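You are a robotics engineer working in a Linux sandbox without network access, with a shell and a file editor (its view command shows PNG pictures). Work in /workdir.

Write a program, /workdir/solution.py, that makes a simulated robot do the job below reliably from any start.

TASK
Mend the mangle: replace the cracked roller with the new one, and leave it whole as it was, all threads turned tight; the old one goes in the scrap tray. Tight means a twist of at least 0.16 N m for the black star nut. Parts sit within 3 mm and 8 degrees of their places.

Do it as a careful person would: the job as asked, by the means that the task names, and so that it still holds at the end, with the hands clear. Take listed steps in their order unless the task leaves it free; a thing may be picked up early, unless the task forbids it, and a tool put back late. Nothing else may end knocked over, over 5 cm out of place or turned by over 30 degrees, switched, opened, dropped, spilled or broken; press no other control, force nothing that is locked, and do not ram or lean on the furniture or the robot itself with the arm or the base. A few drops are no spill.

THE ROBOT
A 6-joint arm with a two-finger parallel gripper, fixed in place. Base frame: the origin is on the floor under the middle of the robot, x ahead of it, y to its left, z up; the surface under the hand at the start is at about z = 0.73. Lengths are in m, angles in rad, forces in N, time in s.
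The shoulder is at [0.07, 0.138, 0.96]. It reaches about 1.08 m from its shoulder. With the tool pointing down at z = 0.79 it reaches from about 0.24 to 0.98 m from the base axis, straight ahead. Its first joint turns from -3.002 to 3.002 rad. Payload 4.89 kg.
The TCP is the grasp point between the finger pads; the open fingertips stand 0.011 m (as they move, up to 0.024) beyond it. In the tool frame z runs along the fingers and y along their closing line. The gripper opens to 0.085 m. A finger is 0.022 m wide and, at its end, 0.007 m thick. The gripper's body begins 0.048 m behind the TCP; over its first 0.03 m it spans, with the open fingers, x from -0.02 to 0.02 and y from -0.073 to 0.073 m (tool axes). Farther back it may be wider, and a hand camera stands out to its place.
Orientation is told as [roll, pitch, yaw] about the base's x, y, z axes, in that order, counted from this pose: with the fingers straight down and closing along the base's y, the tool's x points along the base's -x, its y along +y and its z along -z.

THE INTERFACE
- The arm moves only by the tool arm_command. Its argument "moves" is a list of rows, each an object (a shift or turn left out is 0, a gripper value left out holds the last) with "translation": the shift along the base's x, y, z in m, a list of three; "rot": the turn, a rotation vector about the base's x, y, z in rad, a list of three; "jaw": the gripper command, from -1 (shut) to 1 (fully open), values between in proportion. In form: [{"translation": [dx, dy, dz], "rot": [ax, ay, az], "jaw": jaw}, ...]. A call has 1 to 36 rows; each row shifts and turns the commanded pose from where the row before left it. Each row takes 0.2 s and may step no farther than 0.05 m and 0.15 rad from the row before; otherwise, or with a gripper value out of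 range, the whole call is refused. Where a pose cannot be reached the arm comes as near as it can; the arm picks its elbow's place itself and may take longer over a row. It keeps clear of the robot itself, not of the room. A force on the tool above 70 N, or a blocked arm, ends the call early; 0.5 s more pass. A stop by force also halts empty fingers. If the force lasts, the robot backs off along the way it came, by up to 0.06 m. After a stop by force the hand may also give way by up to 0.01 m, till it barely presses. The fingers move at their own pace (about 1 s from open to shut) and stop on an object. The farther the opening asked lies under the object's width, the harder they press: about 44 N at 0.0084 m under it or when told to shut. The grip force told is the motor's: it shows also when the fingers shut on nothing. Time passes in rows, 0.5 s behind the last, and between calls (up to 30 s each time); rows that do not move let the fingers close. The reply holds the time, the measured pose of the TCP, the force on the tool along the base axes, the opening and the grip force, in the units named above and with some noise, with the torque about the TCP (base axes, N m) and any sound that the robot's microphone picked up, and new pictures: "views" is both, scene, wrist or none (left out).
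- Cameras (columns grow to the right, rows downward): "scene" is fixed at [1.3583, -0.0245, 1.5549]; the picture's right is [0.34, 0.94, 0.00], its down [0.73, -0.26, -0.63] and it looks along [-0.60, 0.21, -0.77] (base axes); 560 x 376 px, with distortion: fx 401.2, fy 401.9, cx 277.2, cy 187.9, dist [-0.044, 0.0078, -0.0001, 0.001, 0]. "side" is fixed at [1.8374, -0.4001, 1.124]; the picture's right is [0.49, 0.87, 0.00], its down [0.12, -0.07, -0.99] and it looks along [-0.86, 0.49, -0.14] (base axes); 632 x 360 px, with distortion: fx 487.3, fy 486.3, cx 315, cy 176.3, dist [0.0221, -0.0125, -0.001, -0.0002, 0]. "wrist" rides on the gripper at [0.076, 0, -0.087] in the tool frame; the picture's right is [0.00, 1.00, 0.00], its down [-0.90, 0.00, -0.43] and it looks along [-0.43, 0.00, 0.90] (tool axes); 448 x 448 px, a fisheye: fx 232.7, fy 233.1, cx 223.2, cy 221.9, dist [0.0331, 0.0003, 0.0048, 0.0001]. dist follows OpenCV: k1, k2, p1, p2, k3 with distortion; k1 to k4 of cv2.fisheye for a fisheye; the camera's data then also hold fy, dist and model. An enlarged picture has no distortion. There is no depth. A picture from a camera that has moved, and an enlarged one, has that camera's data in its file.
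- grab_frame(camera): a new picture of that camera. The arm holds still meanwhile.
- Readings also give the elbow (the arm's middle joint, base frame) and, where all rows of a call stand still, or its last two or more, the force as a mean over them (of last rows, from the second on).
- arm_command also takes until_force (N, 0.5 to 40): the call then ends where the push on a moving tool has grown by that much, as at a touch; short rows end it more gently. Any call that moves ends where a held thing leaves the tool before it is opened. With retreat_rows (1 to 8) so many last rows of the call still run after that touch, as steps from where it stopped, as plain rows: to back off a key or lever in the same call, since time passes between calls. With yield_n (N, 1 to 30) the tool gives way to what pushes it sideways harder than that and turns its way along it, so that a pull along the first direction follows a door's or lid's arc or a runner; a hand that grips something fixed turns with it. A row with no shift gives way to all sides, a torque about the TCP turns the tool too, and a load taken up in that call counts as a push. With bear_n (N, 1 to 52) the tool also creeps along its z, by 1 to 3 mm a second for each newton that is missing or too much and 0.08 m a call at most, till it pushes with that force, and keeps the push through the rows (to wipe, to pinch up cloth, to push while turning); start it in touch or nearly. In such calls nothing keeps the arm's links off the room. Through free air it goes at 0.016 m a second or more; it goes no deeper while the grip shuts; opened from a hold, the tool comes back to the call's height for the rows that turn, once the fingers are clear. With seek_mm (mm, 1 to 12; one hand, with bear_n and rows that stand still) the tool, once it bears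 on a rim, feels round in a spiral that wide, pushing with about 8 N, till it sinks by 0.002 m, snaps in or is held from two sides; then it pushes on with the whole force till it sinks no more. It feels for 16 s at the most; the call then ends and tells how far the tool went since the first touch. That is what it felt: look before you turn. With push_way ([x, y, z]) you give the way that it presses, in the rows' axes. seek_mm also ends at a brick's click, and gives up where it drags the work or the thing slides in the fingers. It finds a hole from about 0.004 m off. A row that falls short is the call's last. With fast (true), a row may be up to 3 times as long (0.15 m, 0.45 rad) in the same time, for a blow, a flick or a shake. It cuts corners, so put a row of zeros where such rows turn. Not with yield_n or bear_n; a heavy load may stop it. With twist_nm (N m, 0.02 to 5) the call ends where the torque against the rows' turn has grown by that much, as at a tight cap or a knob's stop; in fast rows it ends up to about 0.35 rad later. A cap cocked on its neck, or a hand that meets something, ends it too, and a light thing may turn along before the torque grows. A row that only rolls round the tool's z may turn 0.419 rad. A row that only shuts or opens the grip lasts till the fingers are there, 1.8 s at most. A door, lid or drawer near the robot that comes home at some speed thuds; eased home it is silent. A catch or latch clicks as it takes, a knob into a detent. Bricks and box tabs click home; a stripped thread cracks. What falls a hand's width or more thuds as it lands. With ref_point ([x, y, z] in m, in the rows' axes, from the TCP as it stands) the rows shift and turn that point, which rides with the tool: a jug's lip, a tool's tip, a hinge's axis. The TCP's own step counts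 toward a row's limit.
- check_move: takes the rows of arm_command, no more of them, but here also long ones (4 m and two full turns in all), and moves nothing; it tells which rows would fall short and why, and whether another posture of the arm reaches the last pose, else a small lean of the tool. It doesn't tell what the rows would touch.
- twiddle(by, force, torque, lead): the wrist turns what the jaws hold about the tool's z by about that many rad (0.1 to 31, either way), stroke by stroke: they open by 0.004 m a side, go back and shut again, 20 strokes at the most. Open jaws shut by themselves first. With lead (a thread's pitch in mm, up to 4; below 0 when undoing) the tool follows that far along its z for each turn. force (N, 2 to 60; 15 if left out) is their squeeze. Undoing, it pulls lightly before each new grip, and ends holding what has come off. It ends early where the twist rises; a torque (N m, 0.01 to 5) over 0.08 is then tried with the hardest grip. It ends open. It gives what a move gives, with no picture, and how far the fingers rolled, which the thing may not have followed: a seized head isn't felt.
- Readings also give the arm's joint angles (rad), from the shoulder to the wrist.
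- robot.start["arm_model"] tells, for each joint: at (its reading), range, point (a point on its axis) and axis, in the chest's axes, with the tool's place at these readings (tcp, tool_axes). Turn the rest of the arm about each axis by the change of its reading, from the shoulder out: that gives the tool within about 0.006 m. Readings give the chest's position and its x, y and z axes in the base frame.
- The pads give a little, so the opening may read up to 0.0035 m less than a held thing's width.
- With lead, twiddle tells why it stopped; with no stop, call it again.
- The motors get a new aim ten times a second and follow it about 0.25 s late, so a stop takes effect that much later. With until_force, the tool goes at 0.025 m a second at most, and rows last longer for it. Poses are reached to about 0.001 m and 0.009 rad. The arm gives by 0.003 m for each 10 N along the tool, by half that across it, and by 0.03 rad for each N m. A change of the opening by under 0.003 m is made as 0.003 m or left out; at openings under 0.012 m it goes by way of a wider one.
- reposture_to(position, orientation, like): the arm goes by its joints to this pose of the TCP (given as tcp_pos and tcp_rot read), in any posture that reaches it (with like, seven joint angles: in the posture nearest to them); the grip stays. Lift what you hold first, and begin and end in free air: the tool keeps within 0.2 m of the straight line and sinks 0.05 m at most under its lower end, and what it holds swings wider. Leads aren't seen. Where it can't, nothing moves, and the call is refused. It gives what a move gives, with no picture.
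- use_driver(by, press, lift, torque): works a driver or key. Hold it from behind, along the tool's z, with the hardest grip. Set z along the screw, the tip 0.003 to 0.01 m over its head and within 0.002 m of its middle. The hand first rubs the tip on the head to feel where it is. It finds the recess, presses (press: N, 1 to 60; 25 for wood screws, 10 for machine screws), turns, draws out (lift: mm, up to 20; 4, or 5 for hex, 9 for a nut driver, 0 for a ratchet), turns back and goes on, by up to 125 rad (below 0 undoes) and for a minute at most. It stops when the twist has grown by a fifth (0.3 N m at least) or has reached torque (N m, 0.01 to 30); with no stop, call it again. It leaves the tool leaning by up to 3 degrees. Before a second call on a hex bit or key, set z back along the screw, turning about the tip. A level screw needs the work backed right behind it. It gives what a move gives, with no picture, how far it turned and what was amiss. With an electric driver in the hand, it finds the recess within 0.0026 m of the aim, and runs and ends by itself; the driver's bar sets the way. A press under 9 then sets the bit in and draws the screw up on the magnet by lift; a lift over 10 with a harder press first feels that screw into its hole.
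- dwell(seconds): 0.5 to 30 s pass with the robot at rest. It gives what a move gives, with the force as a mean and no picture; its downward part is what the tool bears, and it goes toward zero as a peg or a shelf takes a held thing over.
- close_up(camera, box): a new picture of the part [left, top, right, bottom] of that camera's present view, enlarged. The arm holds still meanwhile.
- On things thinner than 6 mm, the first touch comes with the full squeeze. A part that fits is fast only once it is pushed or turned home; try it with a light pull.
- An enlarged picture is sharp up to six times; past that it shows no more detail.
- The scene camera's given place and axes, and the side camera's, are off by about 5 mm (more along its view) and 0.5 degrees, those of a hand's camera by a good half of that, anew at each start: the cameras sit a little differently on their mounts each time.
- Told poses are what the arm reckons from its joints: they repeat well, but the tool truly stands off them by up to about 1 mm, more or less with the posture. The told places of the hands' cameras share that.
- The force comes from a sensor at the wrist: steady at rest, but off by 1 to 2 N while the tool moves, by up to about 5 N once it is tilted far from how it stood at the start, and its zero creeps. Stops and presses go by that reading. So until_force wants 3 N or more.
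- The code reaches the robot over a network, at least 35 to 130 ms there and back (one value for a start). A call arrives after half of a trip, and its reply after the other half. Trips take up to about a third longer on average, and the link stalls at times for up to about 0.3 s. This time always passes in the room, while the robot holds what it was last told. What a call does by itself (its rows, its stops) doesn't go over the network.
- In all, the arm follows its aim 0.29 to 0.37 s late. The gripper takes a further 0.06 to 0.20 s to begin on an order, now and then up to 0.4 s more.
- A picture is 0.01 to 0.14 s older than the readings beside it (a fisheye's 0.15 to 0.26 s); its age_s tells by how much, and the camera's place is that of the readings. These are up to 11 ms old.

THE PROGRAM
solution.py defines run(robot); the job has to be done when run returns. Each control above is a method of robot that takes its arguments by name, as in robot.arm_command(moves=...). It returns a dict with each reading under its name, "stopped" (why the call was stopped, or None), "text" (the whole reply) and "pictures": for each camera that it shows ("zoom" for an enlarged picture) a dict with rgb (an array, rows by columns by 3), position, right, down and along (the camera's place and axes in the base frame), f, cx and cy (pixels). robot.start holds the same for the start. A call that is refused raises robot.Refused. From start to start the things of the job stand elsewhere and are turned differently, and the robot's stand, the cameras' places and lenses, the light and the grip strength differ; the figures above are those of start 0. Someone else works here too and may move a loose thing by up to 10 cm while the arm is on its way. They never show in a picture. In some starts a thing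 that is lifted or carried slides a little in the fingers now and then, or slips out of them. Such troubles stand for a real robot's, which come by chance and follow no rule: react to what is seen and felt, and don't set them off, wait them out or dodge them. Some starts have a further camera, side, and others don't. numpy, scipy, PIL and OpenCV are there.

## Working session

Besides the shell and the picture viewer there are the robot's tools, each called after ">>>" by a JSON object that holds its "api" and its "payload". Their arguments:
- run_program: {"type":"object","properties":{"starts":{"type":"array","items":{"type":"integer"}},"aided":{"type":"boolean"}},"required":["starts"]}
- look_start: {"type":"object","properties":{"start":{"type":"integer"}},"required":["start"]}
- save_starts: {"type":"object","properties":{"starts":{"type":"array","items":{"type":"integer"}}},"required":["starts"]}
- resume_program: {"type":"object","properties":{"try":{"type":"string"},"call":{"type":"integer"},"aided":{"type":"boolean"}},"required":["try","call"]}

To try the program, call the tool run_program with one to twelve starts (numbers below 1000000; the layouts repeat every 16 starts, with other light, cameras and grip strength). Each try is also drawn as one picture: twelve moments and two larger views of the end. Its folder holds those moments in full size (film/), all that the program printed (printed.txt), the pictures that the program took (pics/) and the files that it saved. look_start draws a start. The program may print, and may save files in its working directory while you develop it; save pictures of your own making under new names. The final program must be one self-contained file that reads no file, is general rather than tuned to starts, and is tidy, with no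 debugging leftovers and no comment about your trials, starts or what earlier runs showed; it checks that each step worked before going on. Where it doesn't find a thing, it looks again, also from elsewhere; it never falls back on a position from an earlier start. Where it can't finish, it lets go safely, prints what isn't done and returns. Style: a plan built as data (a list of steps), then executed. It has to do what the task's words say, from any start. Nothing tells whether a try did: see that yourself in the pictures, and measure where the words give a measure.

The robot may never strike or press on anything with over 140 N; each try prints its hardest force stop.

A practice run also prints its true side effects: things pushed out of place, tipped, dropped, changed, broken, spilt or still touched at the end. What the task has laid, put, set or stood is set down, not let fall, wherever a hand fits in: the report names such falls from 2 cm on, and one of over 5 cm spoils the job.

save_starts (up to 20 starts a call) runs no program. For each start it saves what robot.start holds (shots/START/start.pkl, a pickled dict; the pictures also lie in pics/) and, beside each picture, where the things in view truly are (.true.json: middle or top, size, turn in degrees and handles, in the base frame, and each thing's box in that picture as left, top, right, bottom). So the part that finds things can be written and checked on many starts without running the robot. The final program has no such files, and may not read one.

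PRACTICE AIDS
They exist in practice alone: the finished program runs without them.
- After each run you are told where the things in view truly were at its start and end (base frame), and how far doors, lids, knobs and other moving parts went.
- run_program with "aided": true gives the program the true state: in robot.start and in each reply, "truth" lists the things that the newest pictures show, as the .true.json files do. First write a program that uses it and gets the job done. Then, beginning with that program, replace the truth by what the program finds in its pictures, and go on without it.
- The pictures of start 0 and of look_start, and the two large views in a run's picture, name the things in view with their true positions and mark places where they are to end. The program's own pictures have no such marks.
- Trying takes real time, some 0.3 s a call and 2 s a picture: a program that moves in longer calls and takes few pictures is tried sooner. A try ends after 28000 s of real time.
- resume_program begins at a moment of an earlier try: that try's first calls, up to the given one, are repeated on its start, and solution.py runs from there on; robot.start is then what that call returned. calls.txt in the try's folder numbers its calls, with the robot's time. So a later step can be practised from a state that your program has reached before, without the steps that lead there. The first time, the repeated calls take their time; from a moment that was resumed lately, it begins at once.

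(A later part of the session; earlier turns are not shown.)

```bash
cd /workdir && cat dev/p1_model.py dev/p2_vision.py
```

```text
"""Mends the mangle: takes it apart, scraps the cracked roller, fits the new one and closes it up again.

Things are found by matching their shapes to the pictures. The job itself is the list PLAN at the end.
Lengths are in m, angles in rad. The hand's frame has z up, y along the closing line and the camera at -x.
"""
import copy
import itertools

import cv2
import numpy as np
from scipy import ndimage
from scipy.linalg import block_diag
from scipy.spatial import ConvexHull
from scipy.spatial.transform import Rotation

X, Y, Z = np.eye(3)
TABLE = 0.73


# ---------------------------------------------------------------- geometry

def turn(vector):
    return Rotation.from_rotvec(vector).as_matrix()


def rotvec(matrix):
    return Rotation.from_matrix(matrix).as_rotvec()


def norm(v):
    return np.linalg.norm(v, axis=-1)


def unit(v):
    return v / np.maximum(norm(v), 1e-12)[..., None]


def wrap(angle, period=2 * np.pi):
    return (angle + period / 2) % period - period / 2


def ramp(value, low, high):
    return np.clip((value - low) / (high - low), 0, 1)


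def angle_between(a, b):
    return np.arctan2(norm(np.cross(a, b)), a @ b)


def swing(a, b):
    """The shortest turn, as a rotation vector, from direction a to direction b."""
    return unit(np.cross(a, b)) * angle_between(a, b)


def best(scored, default=None):
    """Of (score, item) pairs, the one with the highest score."""
    return max(scored, key=lambda pair: pair[0], default=default)


def ranked(scored, count):
    return sorted(scored, key=lambda pair: -pair[0])[:count]


class Pose:
    """A place p with axes R."""

    def __init__(self, p=(0, 0, 0), R=None):
        self.p = np.array(p, float)
        self.R = np.eye(3) if R is None else np.array(R, float)

    @staticmethod
    def flat(p, yaw):
        return Pose(p, turn(yaw * Z))

    @property
    def lean(self):
        return swing(Z, self.R[:, 2])

    @property
    def yaw(self):
        level = turn(-self.lean) @ self.R
        return np.arctan2(level[1, 0], level[0, 0])

    def __call__(self, points):
        return np.asarray(points) @ self.R.T + self.p

    def __mul__(self, other):
        return Pose(self(other.p), self.R @ other.R)

    def __add__(self, shift):
        return Pose(self.p + shift, self.R)

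    def inv(self):
        return Pose(-self.R.T @ self.p, self.R.T)

    def nudged(self, change):
        """Shifted by change[:3] and turned by change[3:], both in its own axes."""
        return self * Pose(change[:3], turn(change[3:]))

    def at_height(self, z):
        return Pose([self.p[0], self.p[1], z], self.R)


def circle(centre, axis, radius, n=24):
    axis = unit(np.array(axis, float))
    u = unit(np.cross(Y if abs(axis[1]) < 0.9 else X, axis))
    angles = np.arange(n)[:, None] * 2 * np.pi / n
    return np.array(centre) + np.reshape(radius, (-1, 1)) * (np.cos(angles) * u + np.sin(angles) * np.cross(axis, u))


class Shape:
    """A rigid thing made of coloured convex pieces: what it hides and which edges it shows."""

    def __init__(self, spacing=0.002):
        self.spacing = spacing
        self.pieces, self.rods = [], []
        self.corners, self.points, self.tangents = np.zeros((3, 0, 3))

    def spread(self, a, b):
        n = max(1, round(norm(b - a) / self.spacing))
        return a + (np.arange(n)[:, None] + 0.5) / n * (b - a)

    def line(self, a, b):
        points = self.spread(a, b)
        self.points = np.vstack([self.points, points])
        self.tangents = np.vstack([self.tangents, np.tile(unit(b - a), (len(points), 1))])

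    def loop(self, corners):
        for a, b in zip(corners, np.roll(corners, -1, 0)):
            self.line(a, b)
        return self

    def piece(self, corners, colour=None):
        self.pieces.append((np.unique(ConvexHull(corners).equations.round(6), axis=0), colour))
        self.corners = np.vstack([self.corners, corners])
        return self

    def prism(self, outline, lift, colour=None, edges=True):
        outline = np.array(outline, float)
        if edges:
            self.loop(outline).loop(outline + lift)
            for corner in outline:
                self.line(corner, corner + lift)
        return self.piece(np.vstack([outline, outline + lift]), colour)

    def box(self, xs, ys, zs, colour=None, edges=True):
        foot = [(xs[i], ys[j], zs[0]) for i, j in ((0, 0), (1, 0), (1, 1), (0, 1))]
        return self.prism(foot, (zs[1] - zs[0]) * Z, colour, edges)

    def rod(self, a, b, radius, colour=None, rims=(0, 1), edges=True):
        ends = np.array([a, b], float)
        circles = [circle(end, ends[1] - ends[0], radius) for end in ends]
        if edges:
            self.rods.append((*ends, radius))
            for k in rims:
                self.loop(circles[k])
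        return self.piece(np.vstack(circles), colour)

    def joined(self, others):
        """One shape of this one and of (shape, pose) pairs."""
        whole = Shape(self.spacing)
        for shape, pose in [(self, Pose())] + list(others):
            whole.corners = np.vstack([whole.corners, pose(shape.corners)])
            whole.points = np.vstack([whole.points, pose(shape.points)])
            whole.tangents = np.vstack([whole.tangents, shape.tangents @ pose.R.T])
            whole.rods += [(pose(a), pose(b), radius) for a, b, radius in shape.rods]
            for planes, colour in shape.pieces:
                normals = planes[:, :3] @ pose.R.T
                whole.pieces.append((np.c_[normals, planes[:, 3] - normals @ pose.p], colour))
        return whole

    def edges(self, eye):
        """Edge points and their directions, with the outlines of the round pieces as seen from eye."""
        points, tangents = [self.points], [self.tangents]
        for a, b, radius in self.rods:
            axis, spine = unit(b - a), self.spread(a, b)
            out = (eye - a) - ((eye - a) @ axis) * axis
            cos = radius / max(norm(out), radius)
            for side in (-1, 1):
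                points.append(spine + radius * (cos * unit(out) + side * np.sqrt(1 - cos ** 2) * np.cross(axis, unit(out))))
                tangents.append(np.tile(axis, (len(spine), 1)))
        return np.vstack(points), np.vstack(tangents)

    def hits(self, eye, points, slack=0.0):
        """For each piece, at which share of the way from eye to each point it is met (inf: not at all)."""
        shares = []
        for planes, _ in self.pieces:
            rate = (points - eye) @ planes[:, :3].T
            rate[np.abs(rate) < 1e-12] = 1e-12
            crossing = -(planes[:, :3] @ eye + planes[:, 3] + slack) / rate
            enter = np.maximum(np.where(rate < 0, crossing, 0).max(1), 0)
            leave = np.minimum(np.where(rate > 0, crossing, 1).min(1), 1)
            shares.append(np.where(enter < leave, enter, np.inf))
        return np.array(shares)

    def hides(self, eye, points):
        return np.isfinite(self.hits(eye, points, 0.0003)).any(0)

    def gap(self, points):
        """About how near the nearest of the points comes."""
        return min((points @ planes[:, :3].T + planes[:, 3]).max(1).min() for planes, _ in self.pieces)


def both(value):
    return -value, value


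# ---------------------------------------------------------------- the mangle's parts and the hand

BASE_TOP, STUD_X, STUD_TOP, CHEEK_X = 0.0123, 0.12, 0.1296, 0.095
PITCH = 0.00125
FREE_RUN = 0.008  # a nut rests on the start of its thread this far above its seat


def frame_shape():
    """The frame; its origin is on the table under the bar's middle. Room for the crank is kept at both ends."""
    shape = Shape(0.003).box(both(0.1341), both(0.0541), (0, BASE_TOP), 'green')
    cheek = ((0.0107, BASE_TOP), (0.0428, BASE_TOP), (0.0225, 0.08), (0.0145, 0.08), (0.0107, 0.0747))
    for end in (-1, 1):
        for side in (-1, 1):
            shape.prism([(end * 0.0882, side * y, z) for y, z in cheek], end * 0.0138 * X, 'green')
        shape.box(sorted((end * 0.088, end * 0.128)), both(0.011), (BASE_TOP, 0.047), 'green', edges=False)
        shape.rod((end * STUD_X, 0, 0.05), (end * STUD_X, 0, STUD_TOP - 0.001), 0.0039, rims=())
        shape.loop(circle((end * STUD_X, 0, STUD_TOP), Z, 0.003))
        shape.rod((end * 0.138, 0, 0.03), (end * 0.148, 0, 0.03), 0.028, edges=False)
        shape.rod((end * 0.148, 0, 0.03), (end * 0.18, 0, 0.03), 0.02, edges=False)
    return shape.rod((-0.08, 0, 0.0294), (0.08, 0, 0.0294), 0.015, 'cream')


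def bar_shape():
    shape = Shape().box(both(0.1351), both(0.014), both(0.006), 'wood')
    for end in (-1, 1):
        shape.loop(circle((end * STUD_X, 0, 0.006), Z, 0.0045))
    return shape


def nut_shape():
    """A star with six lobes on a round hub."""
    radii = 0.0137 + 0.00113 * np.cos(np.arange(48) * np.pi / 4)
    star = circle(-0.003 * Z, Z, radii, 48)
    shape = Shape().rod(-0.003 * Z, 0.008 * Z, 0.0126, 'black', edges=False).rod(-0.008 * Z, -0.003 * Z, 0.0077, 'black', rims=(0,))
    for lobe in (0, 8, 16):
        shape.prism(star[lobe + np.r_[-2:3, 22:27]], 0.011 * Z, 'black', edges=False)
    return shape.loop(star).loop(star + 0.011 * Z).loop(circle(0.008 * Z, Z, radii[::2] * 0.328)).loop(circle(-0.008 * Z, Z, 0.0042, 16))


def block_shape():
    shape = Shape(0.001).box(both(0.0077), both(0.01), (-0.013, 0.0126), 'wood')
    for end in (-1, 1):
        shape.box(sorted((end * 0.0077, end * 0.0116)), both(0.016), (-0.0062, 0.0126), 'wood')
    return shape


def roller_shape(colour):
    shape = Shape().rod(-0.0799 * X, 0.0799 * X, 0.0148, colour)
    for end in (-X, X):
        shape.rod(0.0799 * end, 0.0868 * end, 0.0123, rims=(1,)).rod(0.0868 * end, 0.1036 * end, 0.0091, 'wood', rims=(1,))
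    return shape


def tray_shape():
    shape = Shape(0.004).box(both(0.12), both(0.045), (0, 0.004), 'pale', edges=False)
    arc = np.radians([0, 30, 60, 90])
    for radius in (0.0115, 0.015):
        shape.loop(np.array([(sx * 0.11 + radius * np.cos(a), sy * 0.035 + radius * np.sin(a), 0.03)
                             for k, (sx, sy) in enumerate(((1, 1), (-1, 1), (-1, -1), (1, -1))) for a in arc + k * np.pi / 2]))
    shape.corners = np.vstack([shape.corners, shape.points])
    return shape


def fingertip(width):
    """How far the fingertips stand below the TCP at this opening."""
    return np.interp(width, [0.0, 0.03, 0.05, 0.07, 0.085], [0.024, 0.023, 0.021, 0.0163, 0.011])


def hand_shape(width, ample=False):
    """The hand as it hides things from its camera; ample: with that camera and the wrist, as it needs room."""
    tip, half = -fingertip(width), width / 2
    shape = Shape().box(both(0.03), both(0.045), (0.054, 0.16), edges=False)
    if ample:
        shape.box((-0.105, -0.03), both(0.025), (0.06, 0.13), edges=False)
        shape.rod(0.054 * Z, 0.07 * Z, 0.045, edges=False).rod(0.07 * Z, 0.3 * Z, 0.06, edges=False)
    link = [(half + 0.002, tip + 0.034), (half + 0.034, tip + 0.034), (0.075, 0.07), (0.06, 0.1), (0.004, 0.1), (0.004, 0.07)]
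    for side in (-1, 1):
        shape.box(both(0.0125), sorted((side * (half - 0.0003), side * (half + 0.011))), (tip - 0.0015, tip + 0.04), edges=False)
        shape.prism([(-0.021, side * y, z) for y, z in link], 0.042 * X, edges=False)
    return shape


FRAME, BAR, NUT, BLOCK, TRAY = frame_shape(), bar_shape(), nut_shape(), block_shape(), tray_shape()
OLD_ROLLER, NEW_ROLLER = roller_shape('wood'), roller_shape('cream')
CRADLE = Shape(0.003).box(both(0.115), both(0.035), (0, 0.005), 'sage')


# ---------------------------------------------------------------- pictures

class View:
    """One picture with its camera. fix corrects the camera's told place; blockers are (shape, pose) pairs in the way."""

    def __init__(self, picture, fix=np.zeros(6), blockers=()):
        self.rgb = cv2.GaussianBlur(np.asarray(picture['rgb'], np.float32), (0, 0), 0.8)
        axes = np.array([picture['right'], picture['down'], picture['along']]).T
        self.told = Pose(picture['position'], Rotation.from_matrix(axes).as_matrix())
        self.camera = self.told.nudged(fix)
        self.focal = np.array([picture['f'], picture.get('fy', picture['f'])])
        self.centre = np.array([picture['cx'], picture['cy']])
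        self.dist = picture.get('dist')
        self.fisheye = picture.get('model') == 'fisheye'
        self.blockers = list(blockers)
        self.grey = np.array([100.0, 102.0, 104.0])

    def correct(self, fix):
        self.camera = self.told.nudged(fix)

    def past(self, blockers):
        """The same view with more things in the way."""
        view = copy.copy(self)
        view.blockers = self.blockers + list(blockers)
        return view

    def project(self, points, camera=None):
        v = (camera or self.camera).inv()(points)
        if self.fisheye:
            out = np.maximum(np.hypot(v[..., 0], v[..., 1]), 1e-9)
            angle = np.minimum(np.arctan2(out, v[..., 2]), 1.5)
            xy = v[..., :2] * (angle * np.polyval([*self.dist[::-1], 1], angle ** 2) / out)[..., None]
        else:
            xy = np.clip(v[..., :2] / np.maximum(v[..., 2:], 1e-3), -1.5, 1.5)
            if self.dist is not None:
                k1, k2, p1, p2, k3 = self.dist
                x, y = xy[..., 0], xy[..., 1]
                s = x * x + y * y
                gain = np.polyval([k3, k2, k1, 1], s)
                xy = np.stack([x * gain + 2 * p1 * x * y + p2 * (s + 2 * x * x),
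                               y * gain + p1 * (s + 2 * y * y) + 2 * p2 * x * y], -1)
        return xy * self.focal + self.centre

    def sees(self, points, others=()):
        uv = self.project(points)
        size = np.array(self.rgb.shape[1::-1])
        seen = ((uv >= 2) & (uv <= size - 3)).all(-1)
        if self.fisheye:
            seen &= norm(uv - self.centre) < 0.56 * size[0]
        for shape, pose in list(others) + self.blockers:
            if seen.any():
                seen[seen] = ~shape.hides(pose.inv()(self.camera.p), pose.inv()(points[seen]))
        return seen

    def sample(self, uv):
        uv = np.asarray(uv, np.float32).reshape(len(uv), -1, 2)
        return cv2.remap(self.rgb, uv[..., 0], uv[..., 1], cv2.INTER_LINEAR, borderMode=cv2.BORDER_REPLICATE)

    def balance(self, table_points, others=()):
        """Takes the bare table's colour as the measure for all colours in this picture."""
        seen = table_points[self.sees(table_points, others)]
        if len(seen) >= 10:
            self.grey = np.median(self.sample(self.project(seen))[:, 0], axis=0)

    def likeness(self, rgb, colour):
        """How well pixels suit a named colour, from 0 to 1."""
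        red, green, blue = np.moveaxis(np.log((rgb + 8) / (self.grey + 8)), -1, 0).astype(np.float32)
        warm, verdant, light = red - blue, green - (red + blue) / 2, (red + green + blue) / 3
        neutral = ramp(np.hypot(warm / 1.8, verdant), 0.13, 0.07)
        if colour == 'green':
            return ramp(verdant, 0.08, 0.2) * ramp(green - red, 0.08, 0.2)
        if colour == 'wood':
            return ramp(warm, 0.35, 0.55) * ramp(green - red, 0.0, -0.1)
        if colour == 'cream':
            return ramp(light, 0.1, 0.4) * ramp(warm, 0.0, 0.12) * ramp(warm, 0.65, 0.5)
        if colour == 'sage':
            return ramp(verdant, 0.04, 0.09) * ramp(light, -0.3, 0.0)
        if colour == 'black':
            return ramp(light, 0.15, -0.5) * ramp(np.hypot(warm / 1.8, verdant), 0.3, 0.15)
        if colour == 'pale':
            return ramp(light, -0.2, 0.3) * ramp(np.hypot(warm / 1.8, verdant), 0.25, 0.15)
        return neutral * ramp(light, -1.4, -0.9) * ramp(light, 0.75, 0.5)

    def top_view(self, grid, z):
        """The picture laid out on a level grid at height z, and where on it there is something to see."""
        points = np.dstack([grid, np.full(grid.shape[:2], z)])
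        coarse = points[::3, ::3]
        seen = self.sees(coarse.reshape(-1, 3)).reshape(coarse.shape[:2])
        seen = ndimage.binary_erosion(seen, border_value=1).repeat(3, 0).repeat(3, 1)[:len(grid), :grid.shape[1]]
        return self.sample(self.project(points)), seen

    def trace(self, shape, pose, reach, others=()):
        """For each visible edge point of the shape: the picture's edge within reach (m) of it, and how clear it is."""
        points, tangents = shape.edges(pose.inv()(self.camera.p))
        world = pose(points)
        uv = self.project(world)
        along = (self.project(world + 1e-4 * tangents @ pose.R.T) - uv) / 1e-4
        scale = self.focal[0] / norm(world - self.camera.p)
        keep = self.sees(world, [(shape, pose)] + list(others)) & (norm(along) > 0.25 * scale)
        if keep.sum() < 8:
            return None
        uv, along, scale = uv[keep], unit(along[keep]), scale[keep]
        across = along[:, ::-1] * [1, -1]
        span = np.maximum(reach * scale, 1.5)
        steps = np.arange(-np.ceil(span.max()) - 1.5, np.ceil(span.max()) + 1.6, 0.5)
        line = uv[:, None] + steps[:, None] * across[:, None]
        profile = sum(self.sample(line + k * along[:, None]) for k in (-1.2, 0, 1.2)) / 3
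        slope = norm(profile[:, 2:] - profile[:, :-2]) / np.sqrt(profile[:, 1:-1].mean(2) / 100 + 0.15)
        before, peak, after = slope[:, :-2], slope[:, 1:-1], slope[:, 2:]
        offset = steps[2:-2] + 0.25 * (after - before) / np.maximum(2 * peak - before - after, 1e-6)
        clear = peak ** 2 / (peak ** 2 + 36)
        merit = np.where((peak >= before) & (peak > after) & (np.abs(offset) <= span[:, None]),
                         clear * np.sqrt(peak) * np.exp(-1.5 * np.minimum(offset / span[:, None], 9) ** 2), 0)
        pick = np.arange(len(uv)), merit.argmax(1)
        shift = np.where(merit[pick] > 0, offset[pick], 0)
        return dict(points=points[keep], across=across, found=uv + shift[:, None] * across, shift=shift,
                    clear=np.where(merit[pick] > 0, clear[pick], 0), span=span, lengthwise=np.abs(tangents[keep, 0]) > 0.7)

    def agreement(self, shape, pose, others=(), strict=True):
        """The share of the shape's visible edges that the picture bears out; if strict, both along and across the shape."""
        edges = self.trace(shape, pose, 0.001, others)
        if edges is None:
            return 0.0
        borne = edges['clear'] * np.exp(-(edges['shift'] / edges['span']) ** 2)
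        kinds = (borne[edges['lengthwise']], borne[~edges['lengthwise']]) if strict else (borne,)
        return float(min(kind.sum() / max(len(kind), 12) for kind in kinds))


ON_TABLE = np.array([0.02, 0.02, 1e-5, 1e-5, 1e-5, 0.2])


def fit(views, shape, pose, slack=ON_TABLE, reach=0.004, others=(), fix=None, axes=np.eye(3)):
    """Moves a shape, by about slack along and round axes at most, till its edges lie on those in the views.

    others are (shape, pose) pairs that move with it and may hide it. Given the hand camera's
    correction fix, it refines that as well. Returns the pose and the correction.
    """
    free = 6 if fix is None else 12
    x = np.r_[np.zeros(6), np.zeros(6) if fix is None else fix]
    strain = block_diag(*[axes.T @ pose.R] * 2, np.eye(6)) / np.r_[slack, [0.003] * 3, [0.008] * 3][:, None]
    prior = (strain.T @ strain)[:free, :free]
    for span in np.r_[np.geomspace(reach, 0.0008, 6), 0.0008, 0.0008]:
        now = pose.nudged(x[:6])
        rows, misses, weights, scales = [], [], [], []
        for view in views:
            if fix is not None:
                view.correct(x[6:])
            edges = view.trace(shape, now, span, [(other, now * place) for other, place in others])
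            if edges is None:
                continue

            def miss(y, view=view, edges=edges):
                camera = view.camera if fix is None else view.told.nudged(y[6:])
                uv = view.project(pose.nudged(y[:6])(edges['points']), camera)
                return ((uv - edges['found']) * edges['across']).sum(1)

            misses.append(miss(x))
            rows.append(np.stack([(miss(x + 1e-6 * e) - misses[-1]) / 1e-6 for e in np.eye(12)[:free]], 1))
            weights.append(edges['clear'])
            scales.append(edges['span'] / 2)
        if not rows:
            break
        J, r, w, scale = np.vstack(rows), *map(np.concatenate, (misses, weights, scales))
        step = np.zeros(free)
        for _ in range(6):
            weighted = J.T * (0.1 * w / (1 + ((r + J @ step) / scale) ** 2) / scale ** 2)
            step = -np.linalg.solve(weighted @ J + prior, weighted @ r + prior @ x[:free])
        x[:free] += step
    return pose.nudged(x[:6]), x[6:]


def level_grid(centre, radius, cell):
    steps = np.arange(-round(radius / cell), round(radius / cell) + 1) * cell
    return np.dstack(np.meshgrid(centre[0] + steps, centre[1] + steps, indexing='ij'))


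def thin(items, count):
    return items[np.unique(np.linspace(0, len(items) - 1, count).astype(int))] if len(items) else items


def stencil(shape, cell):
    """What the shape shows from above: rows of (feature, point, weight), where a feature is 'edge', 'hidden' or a colour."""
    eye = 50 * Z
    points, tangents = shape.edges(eye)
    shown, lengthwise = ~shape.hides(eye, points) & (np.abs(tangents[:, 2]) < 0.3), np.abs(tangents[:, 0]) > 0.7
    marks = []
    for kind in (thin(np.flatnonzero(shown & lengthwise), 55), thin(np.flatnonzero(shown & ~lengthwise), 55)):
        marks += [('edge', points[k], 0.5 * np.exp(2j * np.arctan2(tangents[k, 0], -tangents[k, 1])) / len(kind)) for k in kind]
        marks += [('hidden', points[k], 0.5 / len(kind[::2])) for k in kind[::2]]
    size = np.abs(shape.corners[:, :2]).max()
    grid = level_grid((0, 0), size * 1.1 + 5 * cell + 0.006, max(cell, size / 40))
    floor = np.dstack([grid, np.full(grid.shape[:2], shape.corners[:, 2].min())]).reshape(-1, 3)
    shares = shape.hits(eye, floor - 0.001 * Z)
    covered = np.isfinite(shares).any(0)
    colours = np.array([colour or '' for _, colour in shape.pieces])[shares.argmin(0)]
    painted = np.unique(colours[covered & (colours != '')])
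    for colour in painted:
        own = thin(np.flatnonzero(covered & (colours == colour)), 37)
        marks += [(colour, eye + shares[:, k].min() * (floor[k] - eye), 0.6 / len(own) / len(painted)) for k in own]
    gap = ndimage.distance_transform_edt(~covered.reshape(grid.shape[:2])).ravel() * max(cell, size / 40)
    ring = thin(np.flatnonzero((gap > 0.1 * size + cell) & (gap <= 0.1 * size + 4 * cell + 0.004)), 37)
    return marks + [('table', floor[k], 0.4 / len(ring)) for k in ring]


def search(view, shape, z, centre, radius, cell, yaws, allowed=None, count=4):
    """The likeliest level poses of a shape with its origin at height z and at an allowed place, as (score, pose) pairs."""
    marks = stencil(shape, cell)
    rim = int(max(norm(point[:2]) for _, point, _ in marks) / cell) + 2
    grid = level_grid(centre, radius + rim * cell, cell)
    layer = max(2 * cell, 0.003)
    top = max(point[2] for _, point, _ in marks)
    marks = [(feature, round((top - point[2]) / layer), point, weight) for feature, point, weight in marks]
    pictures = {level: view.top_view(grid, z + top - level * layer) for level in {mark[1] for mark in marks}}
    maps = {}
    for feature, level in {mark[:2] for mark in marks}:
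        rgb, seen = pictures[level]
        if feature == 'edge':
            slope = (cv2.Sobel(rgb, -1, 0, 1) + 1j * cv2.Sobel(rgb, -1, 1, 0)) / 8
            double = (slope ** 2).sum(2) / (rgb.mean(2) / 100 + 0.15)
            maps[feature, level] = (double / (np.abs(double) + 16) * seen).astype(np.complex64)
        else:
            maps[feature, level] = np.where(seen, 0 if feature == 'hidden' else view.likeness(rgb, feature), 0.3).astype(np.float32)
    n = len(grid) - 2 * rim
    tops, top_yaw = np.full((n, n), -np.inf), np.zeros((n, n))
    for yaw in yaws:
        score, spin = np.zeros((n, n), np.float32), turn(yaw * Z)
        for feature, level, point, weight in marks:
            i, j = np.round(spin[:2] @ point / cell).astype(int) + rim
            patch = maps[feature, level][i:i + n, j:j + n]
            score += (patch * np.complex64(np.conj(weight * np.exp(2j * yaw)))).real if feature == 'edge' else patch * weight
        top_yaw[score > tops] = yaw
        tops = np.maximum(tops, score)
    peaks = tops == ndimage.maximum_filter(tops, 2 * max(3, rim // 3) + 1)
    peaks = np.argwhere(peaks & allowed(grid[rim:-rim, rim:-rim]) if allowed else peaks)
    peaks = sorted(map(tuple, peaks), key=lambda k: -tops[k])[:count]
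    return [(float(tops[i, j]), Pose.flat([*grid[i + rim, j + rim], z], top_yaw[i, j])) for i, j in peaks]
```

```bash
cd /workdir && cat dev/p3_arm.py dev/p4_place.py
```

```text
# ---------------------------------------------------------------- the arm

SHOULDER = np.array([0.06, 0.0, 0.96])
LONGEST = 0.805  # the most that the arm is stretched, from shoulder to wrist
SPIN = 2.8  # how far the wrist is rolled to either side
TRAVEL = 0.905  # at this height the hand and its load clear the mangle


class Trouble(Exception):
    """Something did not work out; the step is tried anew."""


def posture(hand):
    """With the hand in this pose: the way that the arm points, how far it is stretched and where its wrist's joints are."""
    last = hand(0.242 * Z)
    heading = np.arctan2(*(last - SHOULDER)[1::-1]) - np.arcsin(min(0.134 / radius_of(last), 1))
    side = turn(heading * Z) @ Y
    middle = last - 0.1 * unit(np.cross(side, hand.R[:, 2]))
    first = middle - 0.134 * side
    return heading, norm(first - SHOULDER), np.array([first, middle, last])


def spin_of(hand):
    return wrap(posture(hand)[0] - hand.yaw)


def upright(place, spin):
    return Pose.flat(place, posture(Pose(place))[0] - spin)


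def within_reach(hand, pivot=None):
    """The hand's pose, leaned outward about pivot as little as the arm's length needs."""
    pivot = Pose(hand.p if pivot is None else pivot)
    side = turn(posture(hand)[0] * Z) @ Y
    for angle in np.arange(0, 0.6, 0.01):
        leaned = Pose(pivot.p, turn(-angle * side)) * pivot.inv() * hand
        if posture(leaned)[1] <= LONGEST:
            return leaned
    raise Trouble('the place is out of reach')


def outward(place):
    return unit((place - SHOULDER) * [1, 1, 0])


def radius_of(place):
    return norm(place[..., :2] - SHOULDER[:2])


class Arm:
    """Moves the hand to poses. hand is its measured pose, aim the pose that it was last sent to."""

    def __init__(self, robot):
        self.robot = robot
        self.read(robot.start)
        self.aim = self.hand

    def read(self, reply):
        self.hand = Pose(reply['tcp_pos'], Rotation.from_euler('xyz', reply['tcp_rot']).as_matrix())
        self.width, self.spin = reply['gripper_width'], reply['joint angles'][-1]
        self.force, self.twist = np.array(reply['wrist_force']), reply['moment'][2]
        self.stopped = reply['stopped']

    def send(self, rows, **options):
        """Runs rows and tells whether all of them ran."""
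        for first in range(0, len(rows), 36):
            batch = rows[first:first + 36]
            try:
                self.reply = self.robot.arm_command(moves=batch, **options)
            except self.robot.Refused as refusal:
                raise Trouble(f'a move was refused ({refusal})')
            self.read(self.reply)
            for row in batch:
                self.aim = Pose(self.aim.p + row.get('translation', 0), turn(row.get('rot', 0 * Z)) @ self.aim.R)
            if self.stopped:
                self.aim = self.hand
                return False
        return True

    def rows(self, poses, step, swivel=0.14):
        rows, last = [], self.aim
        for pose in poses:
            shift, spin = pose.p - last.p, rotvec(pose.R @ last.R.T)
            count = int(np.ceil(max(norm(shift) / step, norm(spin) / swivel, 1e-6)))
            rows += [dict(translation=(shift / count).tolist(), rot=(spin / count).tolist())] * count
            last = pose
        return rows

    def go(self, *poses, step=0.04):
        """Moves through free air."""
        if not self.send(self.rows(poses, step)):
            raise Trouble(f'the arm was stopped ({self.stopped})')
        miss = np.r_[self.hand.p - self.aim.p, rotvec(self.hand.R @ self.aim.R.T)]
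        share = 0.3 if norm(miss[:3]) < 0.003 and norm(miss[3:]) < 0.03 else 1
        self.aim = Pose(self.aim.p + share * miss[:3], turn(share * miss[3:]) @ self.aim.R)

    def travel(self, goal, step=0.04, height=TRAVEL):
        """Goes up, across and down to goal, with the wrist kept inside its range."""
        start, path = self.aim, []
        spins = self.spin, spin_of(goal)
        if norm((goal.p - start.p)[:2]) > 0.008 or abs(spins[1] - spins[0]) > 0.08:
            a, b = (pose.at_height(max(pose.p[2], height)) for pose in (start, goal))
            swivel = posture(b)[0] - spins[1] - posture(a)[0] + spins[0]
            count = int(np.ceil(max(norm(b.p - a.p) / (0.95 * step), abs(swivel) / 0.125, 1)))
            for share in np.linspace(0, 1, count + 1)[int(start.p[2] >= height - 0.002):]:
                place = Pose(a.p + share * (b.p - a.p), turn(a.lean + share * (b.lean - a.lean)))
                path.append(within_reach(place * Pose.flat(0 * Z, posture(place)[0] - np.interp(share, (0, 1), spins))))
        self.go(*path, *([] if path and goal.p[2] >= height else [goal]), step=step)

    def feel(self, goal, force=6, step=0.003):
        """Creeps toward goal and tells whether it met something on the way."""
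        return not self.send(self.rows([goal], step), until_force=force)

    def settle(self):
        """Lets the held part, which bears on a rim, feel round for its hole."""
        self.send([dict(translation=[0, 0, 0])] * 2, bear_n=8, seek_mm=4, push_way=[0, 0, -1])
        self.aim = self.hand

    def rise(self, height=TRAVEL):
        if self.aim.p[2] < height:
            self.go(within_reach(self.aim.at_height(height)))

    def jaws(self, width):
        self.send([dict(jaw=float(np.clip(width / 0.0425 - 1, -1, 1)))])

    def roll(self, spin, lead=0.0, step=0.4, **options):
        """Rolls the wrist to spin, following a thread of this lead, and tells whether it got there."""
        angle = self.spin - spin
        count = int(np.ceil(max(abs(angle) / step, 1e-6)))
        row = dict(rot=(self.aim.R[:, 2] * angle / count).tolist(), translation=[0, 0, lead * angle / count / (2 * np.pi)])
        return self.send([row] * count, **options)

    def picture(self):
        self.send([dict(translation=[0, 0, 0])], views='wrist')
        return self.reply['pictures']['wrist']


# ---------------------------------------------------------------- the things and where they are

SEEN, SURE = 0.35, 0.5  # the agreements at which a thing counts as seen, and as seen beyond doubt
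CELL = 0.005  # of the table's map
HIGH = 1.06  # the hand's height for an overview


def lie(height, roll=0, pitch=0):
    """A way to lie on the table: the height of the origin, and the turn from upright in degrees."""
    return Pose(height * Z, turn(np.radians([roll, pitch, 0])))


class Thing:
    """Something on the table. lies: the ways in which it may lie there; period: the turn that leaves it alike."""

    def __init__(self, name, shape, lies=(lie(0),), period=np.pi, slack=ON_TABLE):
        self.name, self.shape, self.lies, self.period, self.slack = name, shape, lies, period, slack
        self.size = np.abs(shape.corners).max()
        self.long = self.size > 0.05
        self.phases = np.arange(4) * period / 4 if shape is NUT else [0]
        self.pose, self.seated, self.astray = None, False, False

    @property
    def tumbled(self):
        return self.pose.R[2, 2] < 0.85

    def alike(self, pose):
        return [pose * Pose.flat(0 * Z, yaw) for yaw in np.arange(0, 6.28, self.period)]

    def nearest_alike(self, pose, other):
        return max(self.alike(pose), key=lambda twin: np.trace(twin.R.T @ other.R))

    def off(self, a, b):
        """How far its ends lie apart in two poses."""
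        axis = 2 if self.shape is NUT else 0
        b = self.nearest_alike(b, a)
        return norm(a.p - b.p) + self.size * angle_between(a.R[:, axis], b.R[:, axis])


class Part(Thing):
    """seat: its place in the frame; grip: the TCP from its middle; depth: how far it is lifted to come clear."""

    def __init__(self, name, shape, lies, seat, grip, depth, period=np.pi):
        super().__init__(name, shape, lies, period, np.array([0.01, 0.01, 1e-5, 0.03, 0.03, 0.2]))
        self.seat, self.grip, self.depth = Pose(seat), np.array(grip), depth
        self.seated = shape is not NEW_ROLLER
        self.bite, self.tight = None, False

    def width(self, hand):
        """Its width between the fingers of the hand in this pose."""
        return 0.0296 if self.shape is NUT else np.ptp(self.shape.corners, axis=0)[np.abs(hand.R[:, 1] @ self.pose.R).argmax()]


class Workplace:
    """Keeps track of the things and of the free table by the cameras."""

    def __init__(self, robot):
        self.robot, self.arm = robot, Arm(robot)
        self.frame = Thing('mangle', FRAME, slack=ON_TABLE + [0, 0, 0.004, 0.012, 0.012, 0])
        self.tray, self.cradle = Thing('scrap tray', TRAY), Thing('cradle', CRADLE)
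        self.bar = Part('spring bar', BAR, [lie(0.006), lie(0.014, 90)], (0, 0, 0.102), (-0.012, 0, 0.02), 0.039)
        self.old = Part('cracked roller', OLD_ROLLER, [lie(0.015), lie(0.019)], (0, 0, 0.06), (0, 0, 0.0135), 0.037)
        self.new = Part('new roller', NEW_ROLLER, [lie(0.015), lie(0.027)], (0, 0, 0.06), (0, 0, 0.0135), 0.037)
        ends = (('first', -1), ('second', 1))
        lies = [lie(0.013), lie(0.0126, 180), lie(0.0116, 0, 90), lie(0.016, 90), lie(0.016, 48.6)]
        self.blocks = [Part(f'{name} block', BLOCK, lies, (end * CHEEK_X, 0, 0.0826), (0, 0, 0.0265), 0.017) for name, end in ends]
        lies = [lie(0.008), lie(0.008, 180), lie(0.0145, 90)]
        self.nuts = [Part(f'{name} nut', NUT, lies, (end * STUD_X, 0, 0.1158), (0, 0, 0.019), 0.027, np.pi / 3) for name, end in ends]
        self.parts = [self.bar, self.old, self.new, *self.blocks, *self.nuts]
        self.things = {thing.name: thing for thing in (self.frame, self.tray, self.cradle, *self.parts)}
        self.held = self.hold = self.span = None
        self.fix = np.zeros(6)
        self.grid = self.table = self.back = None
        self.far_views = [View(robot.start['pictures']['wrist'], blockers=[(hand_shape(self.arm.width), self.arm.hand)])]

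    def known(self, *without):
        return [(thing.shape, thing.pose) for thing in self.things.values() if thing.pose and thing not in without]

    def mangle(self):
        return [self.frame] + [part for part in self.parts if part.seated]

    def riders(self):
        return [(part.shape, self.frame.pose.inv() * part.pose if part.pose else part.seat) for part in self.mangle()[1:]]

    def put(self, thing, pose):
        """Notes a thing's pose, and that of what goes with it."""
        if thing is self.frame:
            for part, (_, place) in zip(self.mangle()[1:], self.riders()):
                part.pose = pose * place
        elif thing is self.new and not thing.astray and abs(pose.p[2] - TABLE - thing.lies[1].p[2]) < 0.004:
            self.cradle.pose = Pose.flat(pose.at_height(TABLE).p, pose.yaw)
        thing.pose = pose

    def move(self, goal):
        """Brings the hand to goal, more slowly with a part in it."""
        self.arm.travel(goal, 0.025 if self.held else 0.04)

    def look(self, lifted=True):
        """A view from the hand's camera; it also tells how the held part lies in the fingers."""
        view = View(self.arm.picture(), self.fix, [(hand_shape(self.arm.width), self.arm.hand)])
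        self.mind_grip()
        self.balance(view)
        if self.held:
            self.see_held(view, lifted)
        return view

    def balance(self, view):
        bare = circle(self.frame.pose.p, Z, 0.16, 60)[:, :2] if self.table is None else self.grid[::4, ::4][self.table[::4, ::4]]
        view.balance(np.c_[bare, np.full(len(bare), TABLE)], self.known())

    def mind_grip(self):
        """Follows the held part with the hand, and notices when it is gone."""
        part = self.held
        if part:
            part.pose = self.arm.hand * self.hold
            if self.arm.width < self.span - 0.005:
                self.held, part.seated, part.astray = None, False, True
                part.pose = Pose.flat(part.pose.at_height(TABLE + part.lies[0].p[2]).p, part.pose.yaw)
                raise Trouble(f'the {part.name} has slipped out')

    def see_held(self, view, lifted):
        """Notes how the held part lies in the fingers. Once it is lifted, a slide counts only if it explains the picture clearly better."""
        part, axes = self.held, turn(self.arm.hand.yaw * Z)

        def matched(shifts, pitches, sideways=1e-5, down=1e-5):
            slack = np.array([sideways, 0.0005, down, 0.01, 0.04, 0.2 if part.shape is NUT else 0.01])
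            guesses = [Pose(part.pose.p + axes @ shift, turn(pitch * axes[:, 1]) @ part.pose.R @ turn(phase * Z))
                       for shift, pitch, phase in itertools.product(shifts, pitches, part.phases)]
            poses = [fit([view], part.shape, guess, slack, axes=axes)[0] for guess in guesses]
            return best(((view.agreement(part.shape, pose), pose) for pose in poses if pose.p[2] < part.pose.p[2] + 0.0005), (0, None))

        score, pose = matched([0 * Z], [0], sideways=1e-5 if lifted else 0.001)
        if lifted and score < SURE + 0.2:
            sunk = matched([-0.002 * Z, -0.005 * Z], (0, -0.1, 0.1), down=0.002)
            shifted = matched([-0.003 * X, 0.003 * X], (0, -0.1, 0.1), sideways=0.002)
            score, pose = best([(score, pose), (sunk[0] - 0.1, sunk[1]), (shifted[0] - 0.15, shifted[1])])
        if score >= SEEN:
            part.pose, self.hold = pose, self.arm.hand.inv() * pose

    def match(self, views, thing, guess, reach):
        """The thing's pose fitted from a guess, and its score: of several views, two must bear it out."""
        riders = self.riders() if thing is self.frame else []
        slack = thing.slack * ([0.1, 0.1, 1, 1, 1, 1] if thing.seated else [1, 1, 1, 3, 3, 1] if thing.astray else 1)
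        if thing.astray or thing.seated and len(views) > 1:
            slack[2] = 0.003
        pose, _ = fit(views, thing.shape, guess, slack, reach, riders)
        if any(other is not thing and other.shape is thing.shape and other.pose and norm(other.pose.p - pose.p) < 0.02 for other in self.parts):
            return 0.0, pose
        riders = [(shape, pose * place) for shape, place in riders]
        return sorted(view.agreement(thing.shape, pose, riders, not thing.seated) for view in views)[-2:][0], pose

    def guesses(self, views, thing, way, centre, radius):
        """Where in these views the thing may lie in this way, as (score, pose) pairs."""
        shape = thing.shape.joined(self.riders()) if thing is self.frame else thing.shape
        shape = Shape(shape.spacing).joined([(shape, Pose(R=way.R))])
        cell = np.clip(thing.size / 40, 0.0015, 0.004) * (2 if radius > 0.3 else 1)
        period, flips = (thing.period, [0]) if abs(way.R[2, 2]) > 0.99 else (2 * np.pi, [0, np.pi])
        yaws = np.linspace(0, period, int(period / min(1.6 * cell / thing.size, 0.2)), endpoint=False)
        allowed = None if self.table is None else self.on_table
        found = [guess for view in views for guess in search(view, shape, TABLE + way.p[2], centre, radius, cell, yaws, allowed)]
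        return [(score, pose * Pose(R=turn(flip * Z) @ way.R)) for score, pose in ranked(found, 3 + len(views)) for flip in flips]

    def spot(self, views, thing, radius=0.15, least=SEEN):
        """Matches a thing where it was last, or else within radius of there, and tells whether it was seen."""
        if thing.seated and not self.spot(views, self.frame, radius):
            return False
        last = (self.frame.pose * thing.seat).at_height(thing.pose.p[2]) if thing.seated else thing.pose
        starts = [last] if last else []
        if thing.astray:
            starts += [self.frame.pose * thing.seat * Pose(lift * Z, turn(pitch * Y))
                       for lift in np.arange(0, thing.depth, 0.004) for pitch in ((0, -0.12, 0.12) if thing.long else (0,))]
        views = [view.past(self.known(*(self.mangle() if thing is self.frame else [thing]))) for view in views]
        found = [self.match(views, thing, start * Pose.flat(0 * Z, phase), 0.004) for start in starts for phase in thing.phases]
        if thing.astray or not thing.seated and best(found, (0,))[0] < SURE:
            ways = [way for way in thing.lies if thing.astray or abs(way.R[2, 2] - (last or Pose()).R[2, 2]) < 0.3]
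            guesses = [guess for way in ways for _, guess in self.guesses(views, thing, way, (last or self.frame.pose).p, radius)]
            if thing.astray and not thing.long:
                guesses += [guess for way in ways for _, guess in self.guesses(views, thing, way + BASE_TOP * Z, self.frame.pose.p, 0.14)[:2]]
            found += [self.match(views, thing, guess, 0.008) for guess in guesses]
            if thing.long:
                found += [self.match(views, thing, pose + shift, 0.008) for _, pose in ranked(found, 2) for shift in circle(0 * Z, Z, 0.012, 6)]
        score, pose = best(found, (0, None))
        if score >= least:
            self.put(thing, thing.nearest_alike(pose, last or pose))
        return score >= least

    def views_round(self, place, height):
        """Views to all sides from over a place."""
        views = []
        for spin in np.copysign(2.1, self.arm.spin) * np.array([1, 0, -1]):
            self.move(within_reach(upright([*place[:2], height], spin)))
            views.append(self.look())
        return views

    def sweep(self, thing):
        """Looks for a lost thing from high over the mangle, then from over the middle of the table on either side."""
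        middle = self.room([])(self.grid)
        places = self.grid[(middle > 0.75 * middle.max()) & (np.abs(radius_of(self.grid) - 0.64) < 0.2)]
        stands, views = [self.frame.pose.p[:2]], []
        for _ in range(3):
            views += self.views_round(stands[-1], HIGH)
            if self.spot(views[-6:], thing, 0.55):
                return
            if len(places):
                stands.append(places[np.min([norm(places - stand) for stand in stands], 0).argmax()])
        raise Trouble(f'the {thing.name} is not to be found')

    def seek(self, thing):
        """Looks for a thing from all round its last place, then farther off; a part may lie in any way."""
        if thing.seated:
            self.seek(self.frame)
        thing.astray, thing.seated = thing in self.parts, False
        if not self.held:
            self.arm.jaws(0.06)
        for radius in (0.25, 0.1, 0.1, 0.1):
            before = thing.pose.p
            if not self.spot(self.views_round(before, TRAVEL), thing, radius):
                self.sweep(thing)
            elif norm(thing.pose.p - before) < 0.03:
                if thing.astray:
                    thing.astray, thing.seated = False, thing.off(thing.pose, self.frame.pose * thing.seat) < 0.014
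                return
        raise Trouble(f'the {thing.name} is not seen from near by')

    def find(self, thing, stand):
        """Goes to the pose stand(), which depends on the thing, till the thing is seen where that pose assumes it."""
        for _ in range(4):
            before = thing.pose
            self.move(stand())
            if not self.spot([self.look()], thing):
                self.seek(thing)
                self.move(stand())
            if thing.off(before, thing.pose) < 0.008:
                return
        raise Trouble(f'the {thing.name} is seen at ever new places')

    def covered(self, things, margin=0.0):
        """The map's cells under these (shape, pose) pairs."""
        cells = np.zeros(self.grid.shape[:2], np.uint8)
        for shape, pose in things:
            corners = np.round((pose(shape.corners)[:, 1::-1] - self.grid[0, 0, ::-1]) / CELL).astype(np.int32)
            cv2.fillConvexPoly(cells, cv2.convexHull(corners), 1)
        return ndimage.distance_transform_edt(cells == 0) * CELL <= margin if things else cells > 0

    def map_table(self, views):
        """Notes the plain table round the mangle, with that under the known things."""
        self.grid = level_grid(self.frame.pose.p, 0.7, CELL)
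        votes = 0
        for view in views:
            rgb, seen = view.past(self.known()).top_view(self.grid, TABLE)
            slope = norm(np.dstack(np.gradient(np.log(rgb + 8), axis=(0, 1))))
            plain = (view.likeness(rgb, 'table') > 0.5) & (slope < 0.12)
            votes = votes + np.where(plain, 1, -1) * (seen & (norm(self.grid - view.camera.p[:2]) < 0.65))
        bare = (votes > 0) | self.covered(self.known(), 0.02) | (votes == 0) & self.covered(self.known(), 0.05)
        patches, _ = ndimage.label(ndimage.binary_opening(bare, iterations=2))
        self.table = patches == patches[len(patches) // 2, len(patches) // 2]

    def on_table(self, places):
        planes = ConvexHull(self.grid[self.table]).equations
        return (places @ planes[:, :2].T + planes[:, 2]).max(-1) < 0.02

    def behind(self, places):
        """How far places lie beyond the row of tray and new roller, seen from the mangle: tall things may overhang there."""
        point, way = self.back
        return (places[..., :2] - point) @ way

    def room(self, things):
        """A function that tells how far points are from these things and from the table's edge."""
        distance = ndimage.distance_transform_edt(np.pad(self.table & ~self.covered(things), 1)) * CELL

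        def clearance(points):
            cells = np.clip(np.round((points[..., :2] - self.grid[0, 0]) / CELL).astype(int) + 1, 0, len(distance) - 1)
            return distance[cells[..., 0], cells[..., 1]]
        return clearance

    def gap(self, hand, part):
        """How near the open hand in this pose comes to anything but the part."""
        others = self.known(*(self.mangle() if part.seated else [part]))
        points = [pose(np.vstack([shape.corners, shape.edges(Z)[0]])) for shape, pose in others if norm((pose.p - hand.p)[:2]) < 0.35]
        return hand_shape(0.05, ample=True).gap(hand.inv()(np.vstack(points))) if points else 1.0

    def awkward(self, hand, part, spin=None):
        """The cost of a pose of the hand: it should have room, be within reach and take little turning."""
        own = spin_of(hand)
        return (abs(own - (self.arm.spin if spin is None else spin)) + 0.5 * abs(own) * (spin is None) + 100 * (abs(own) > SPIN)
                + 1000 * max(0.008 - self.gap(hand, part), 0) + 1000 * max(posture(hand)[1] - LONGEST, 0))
```

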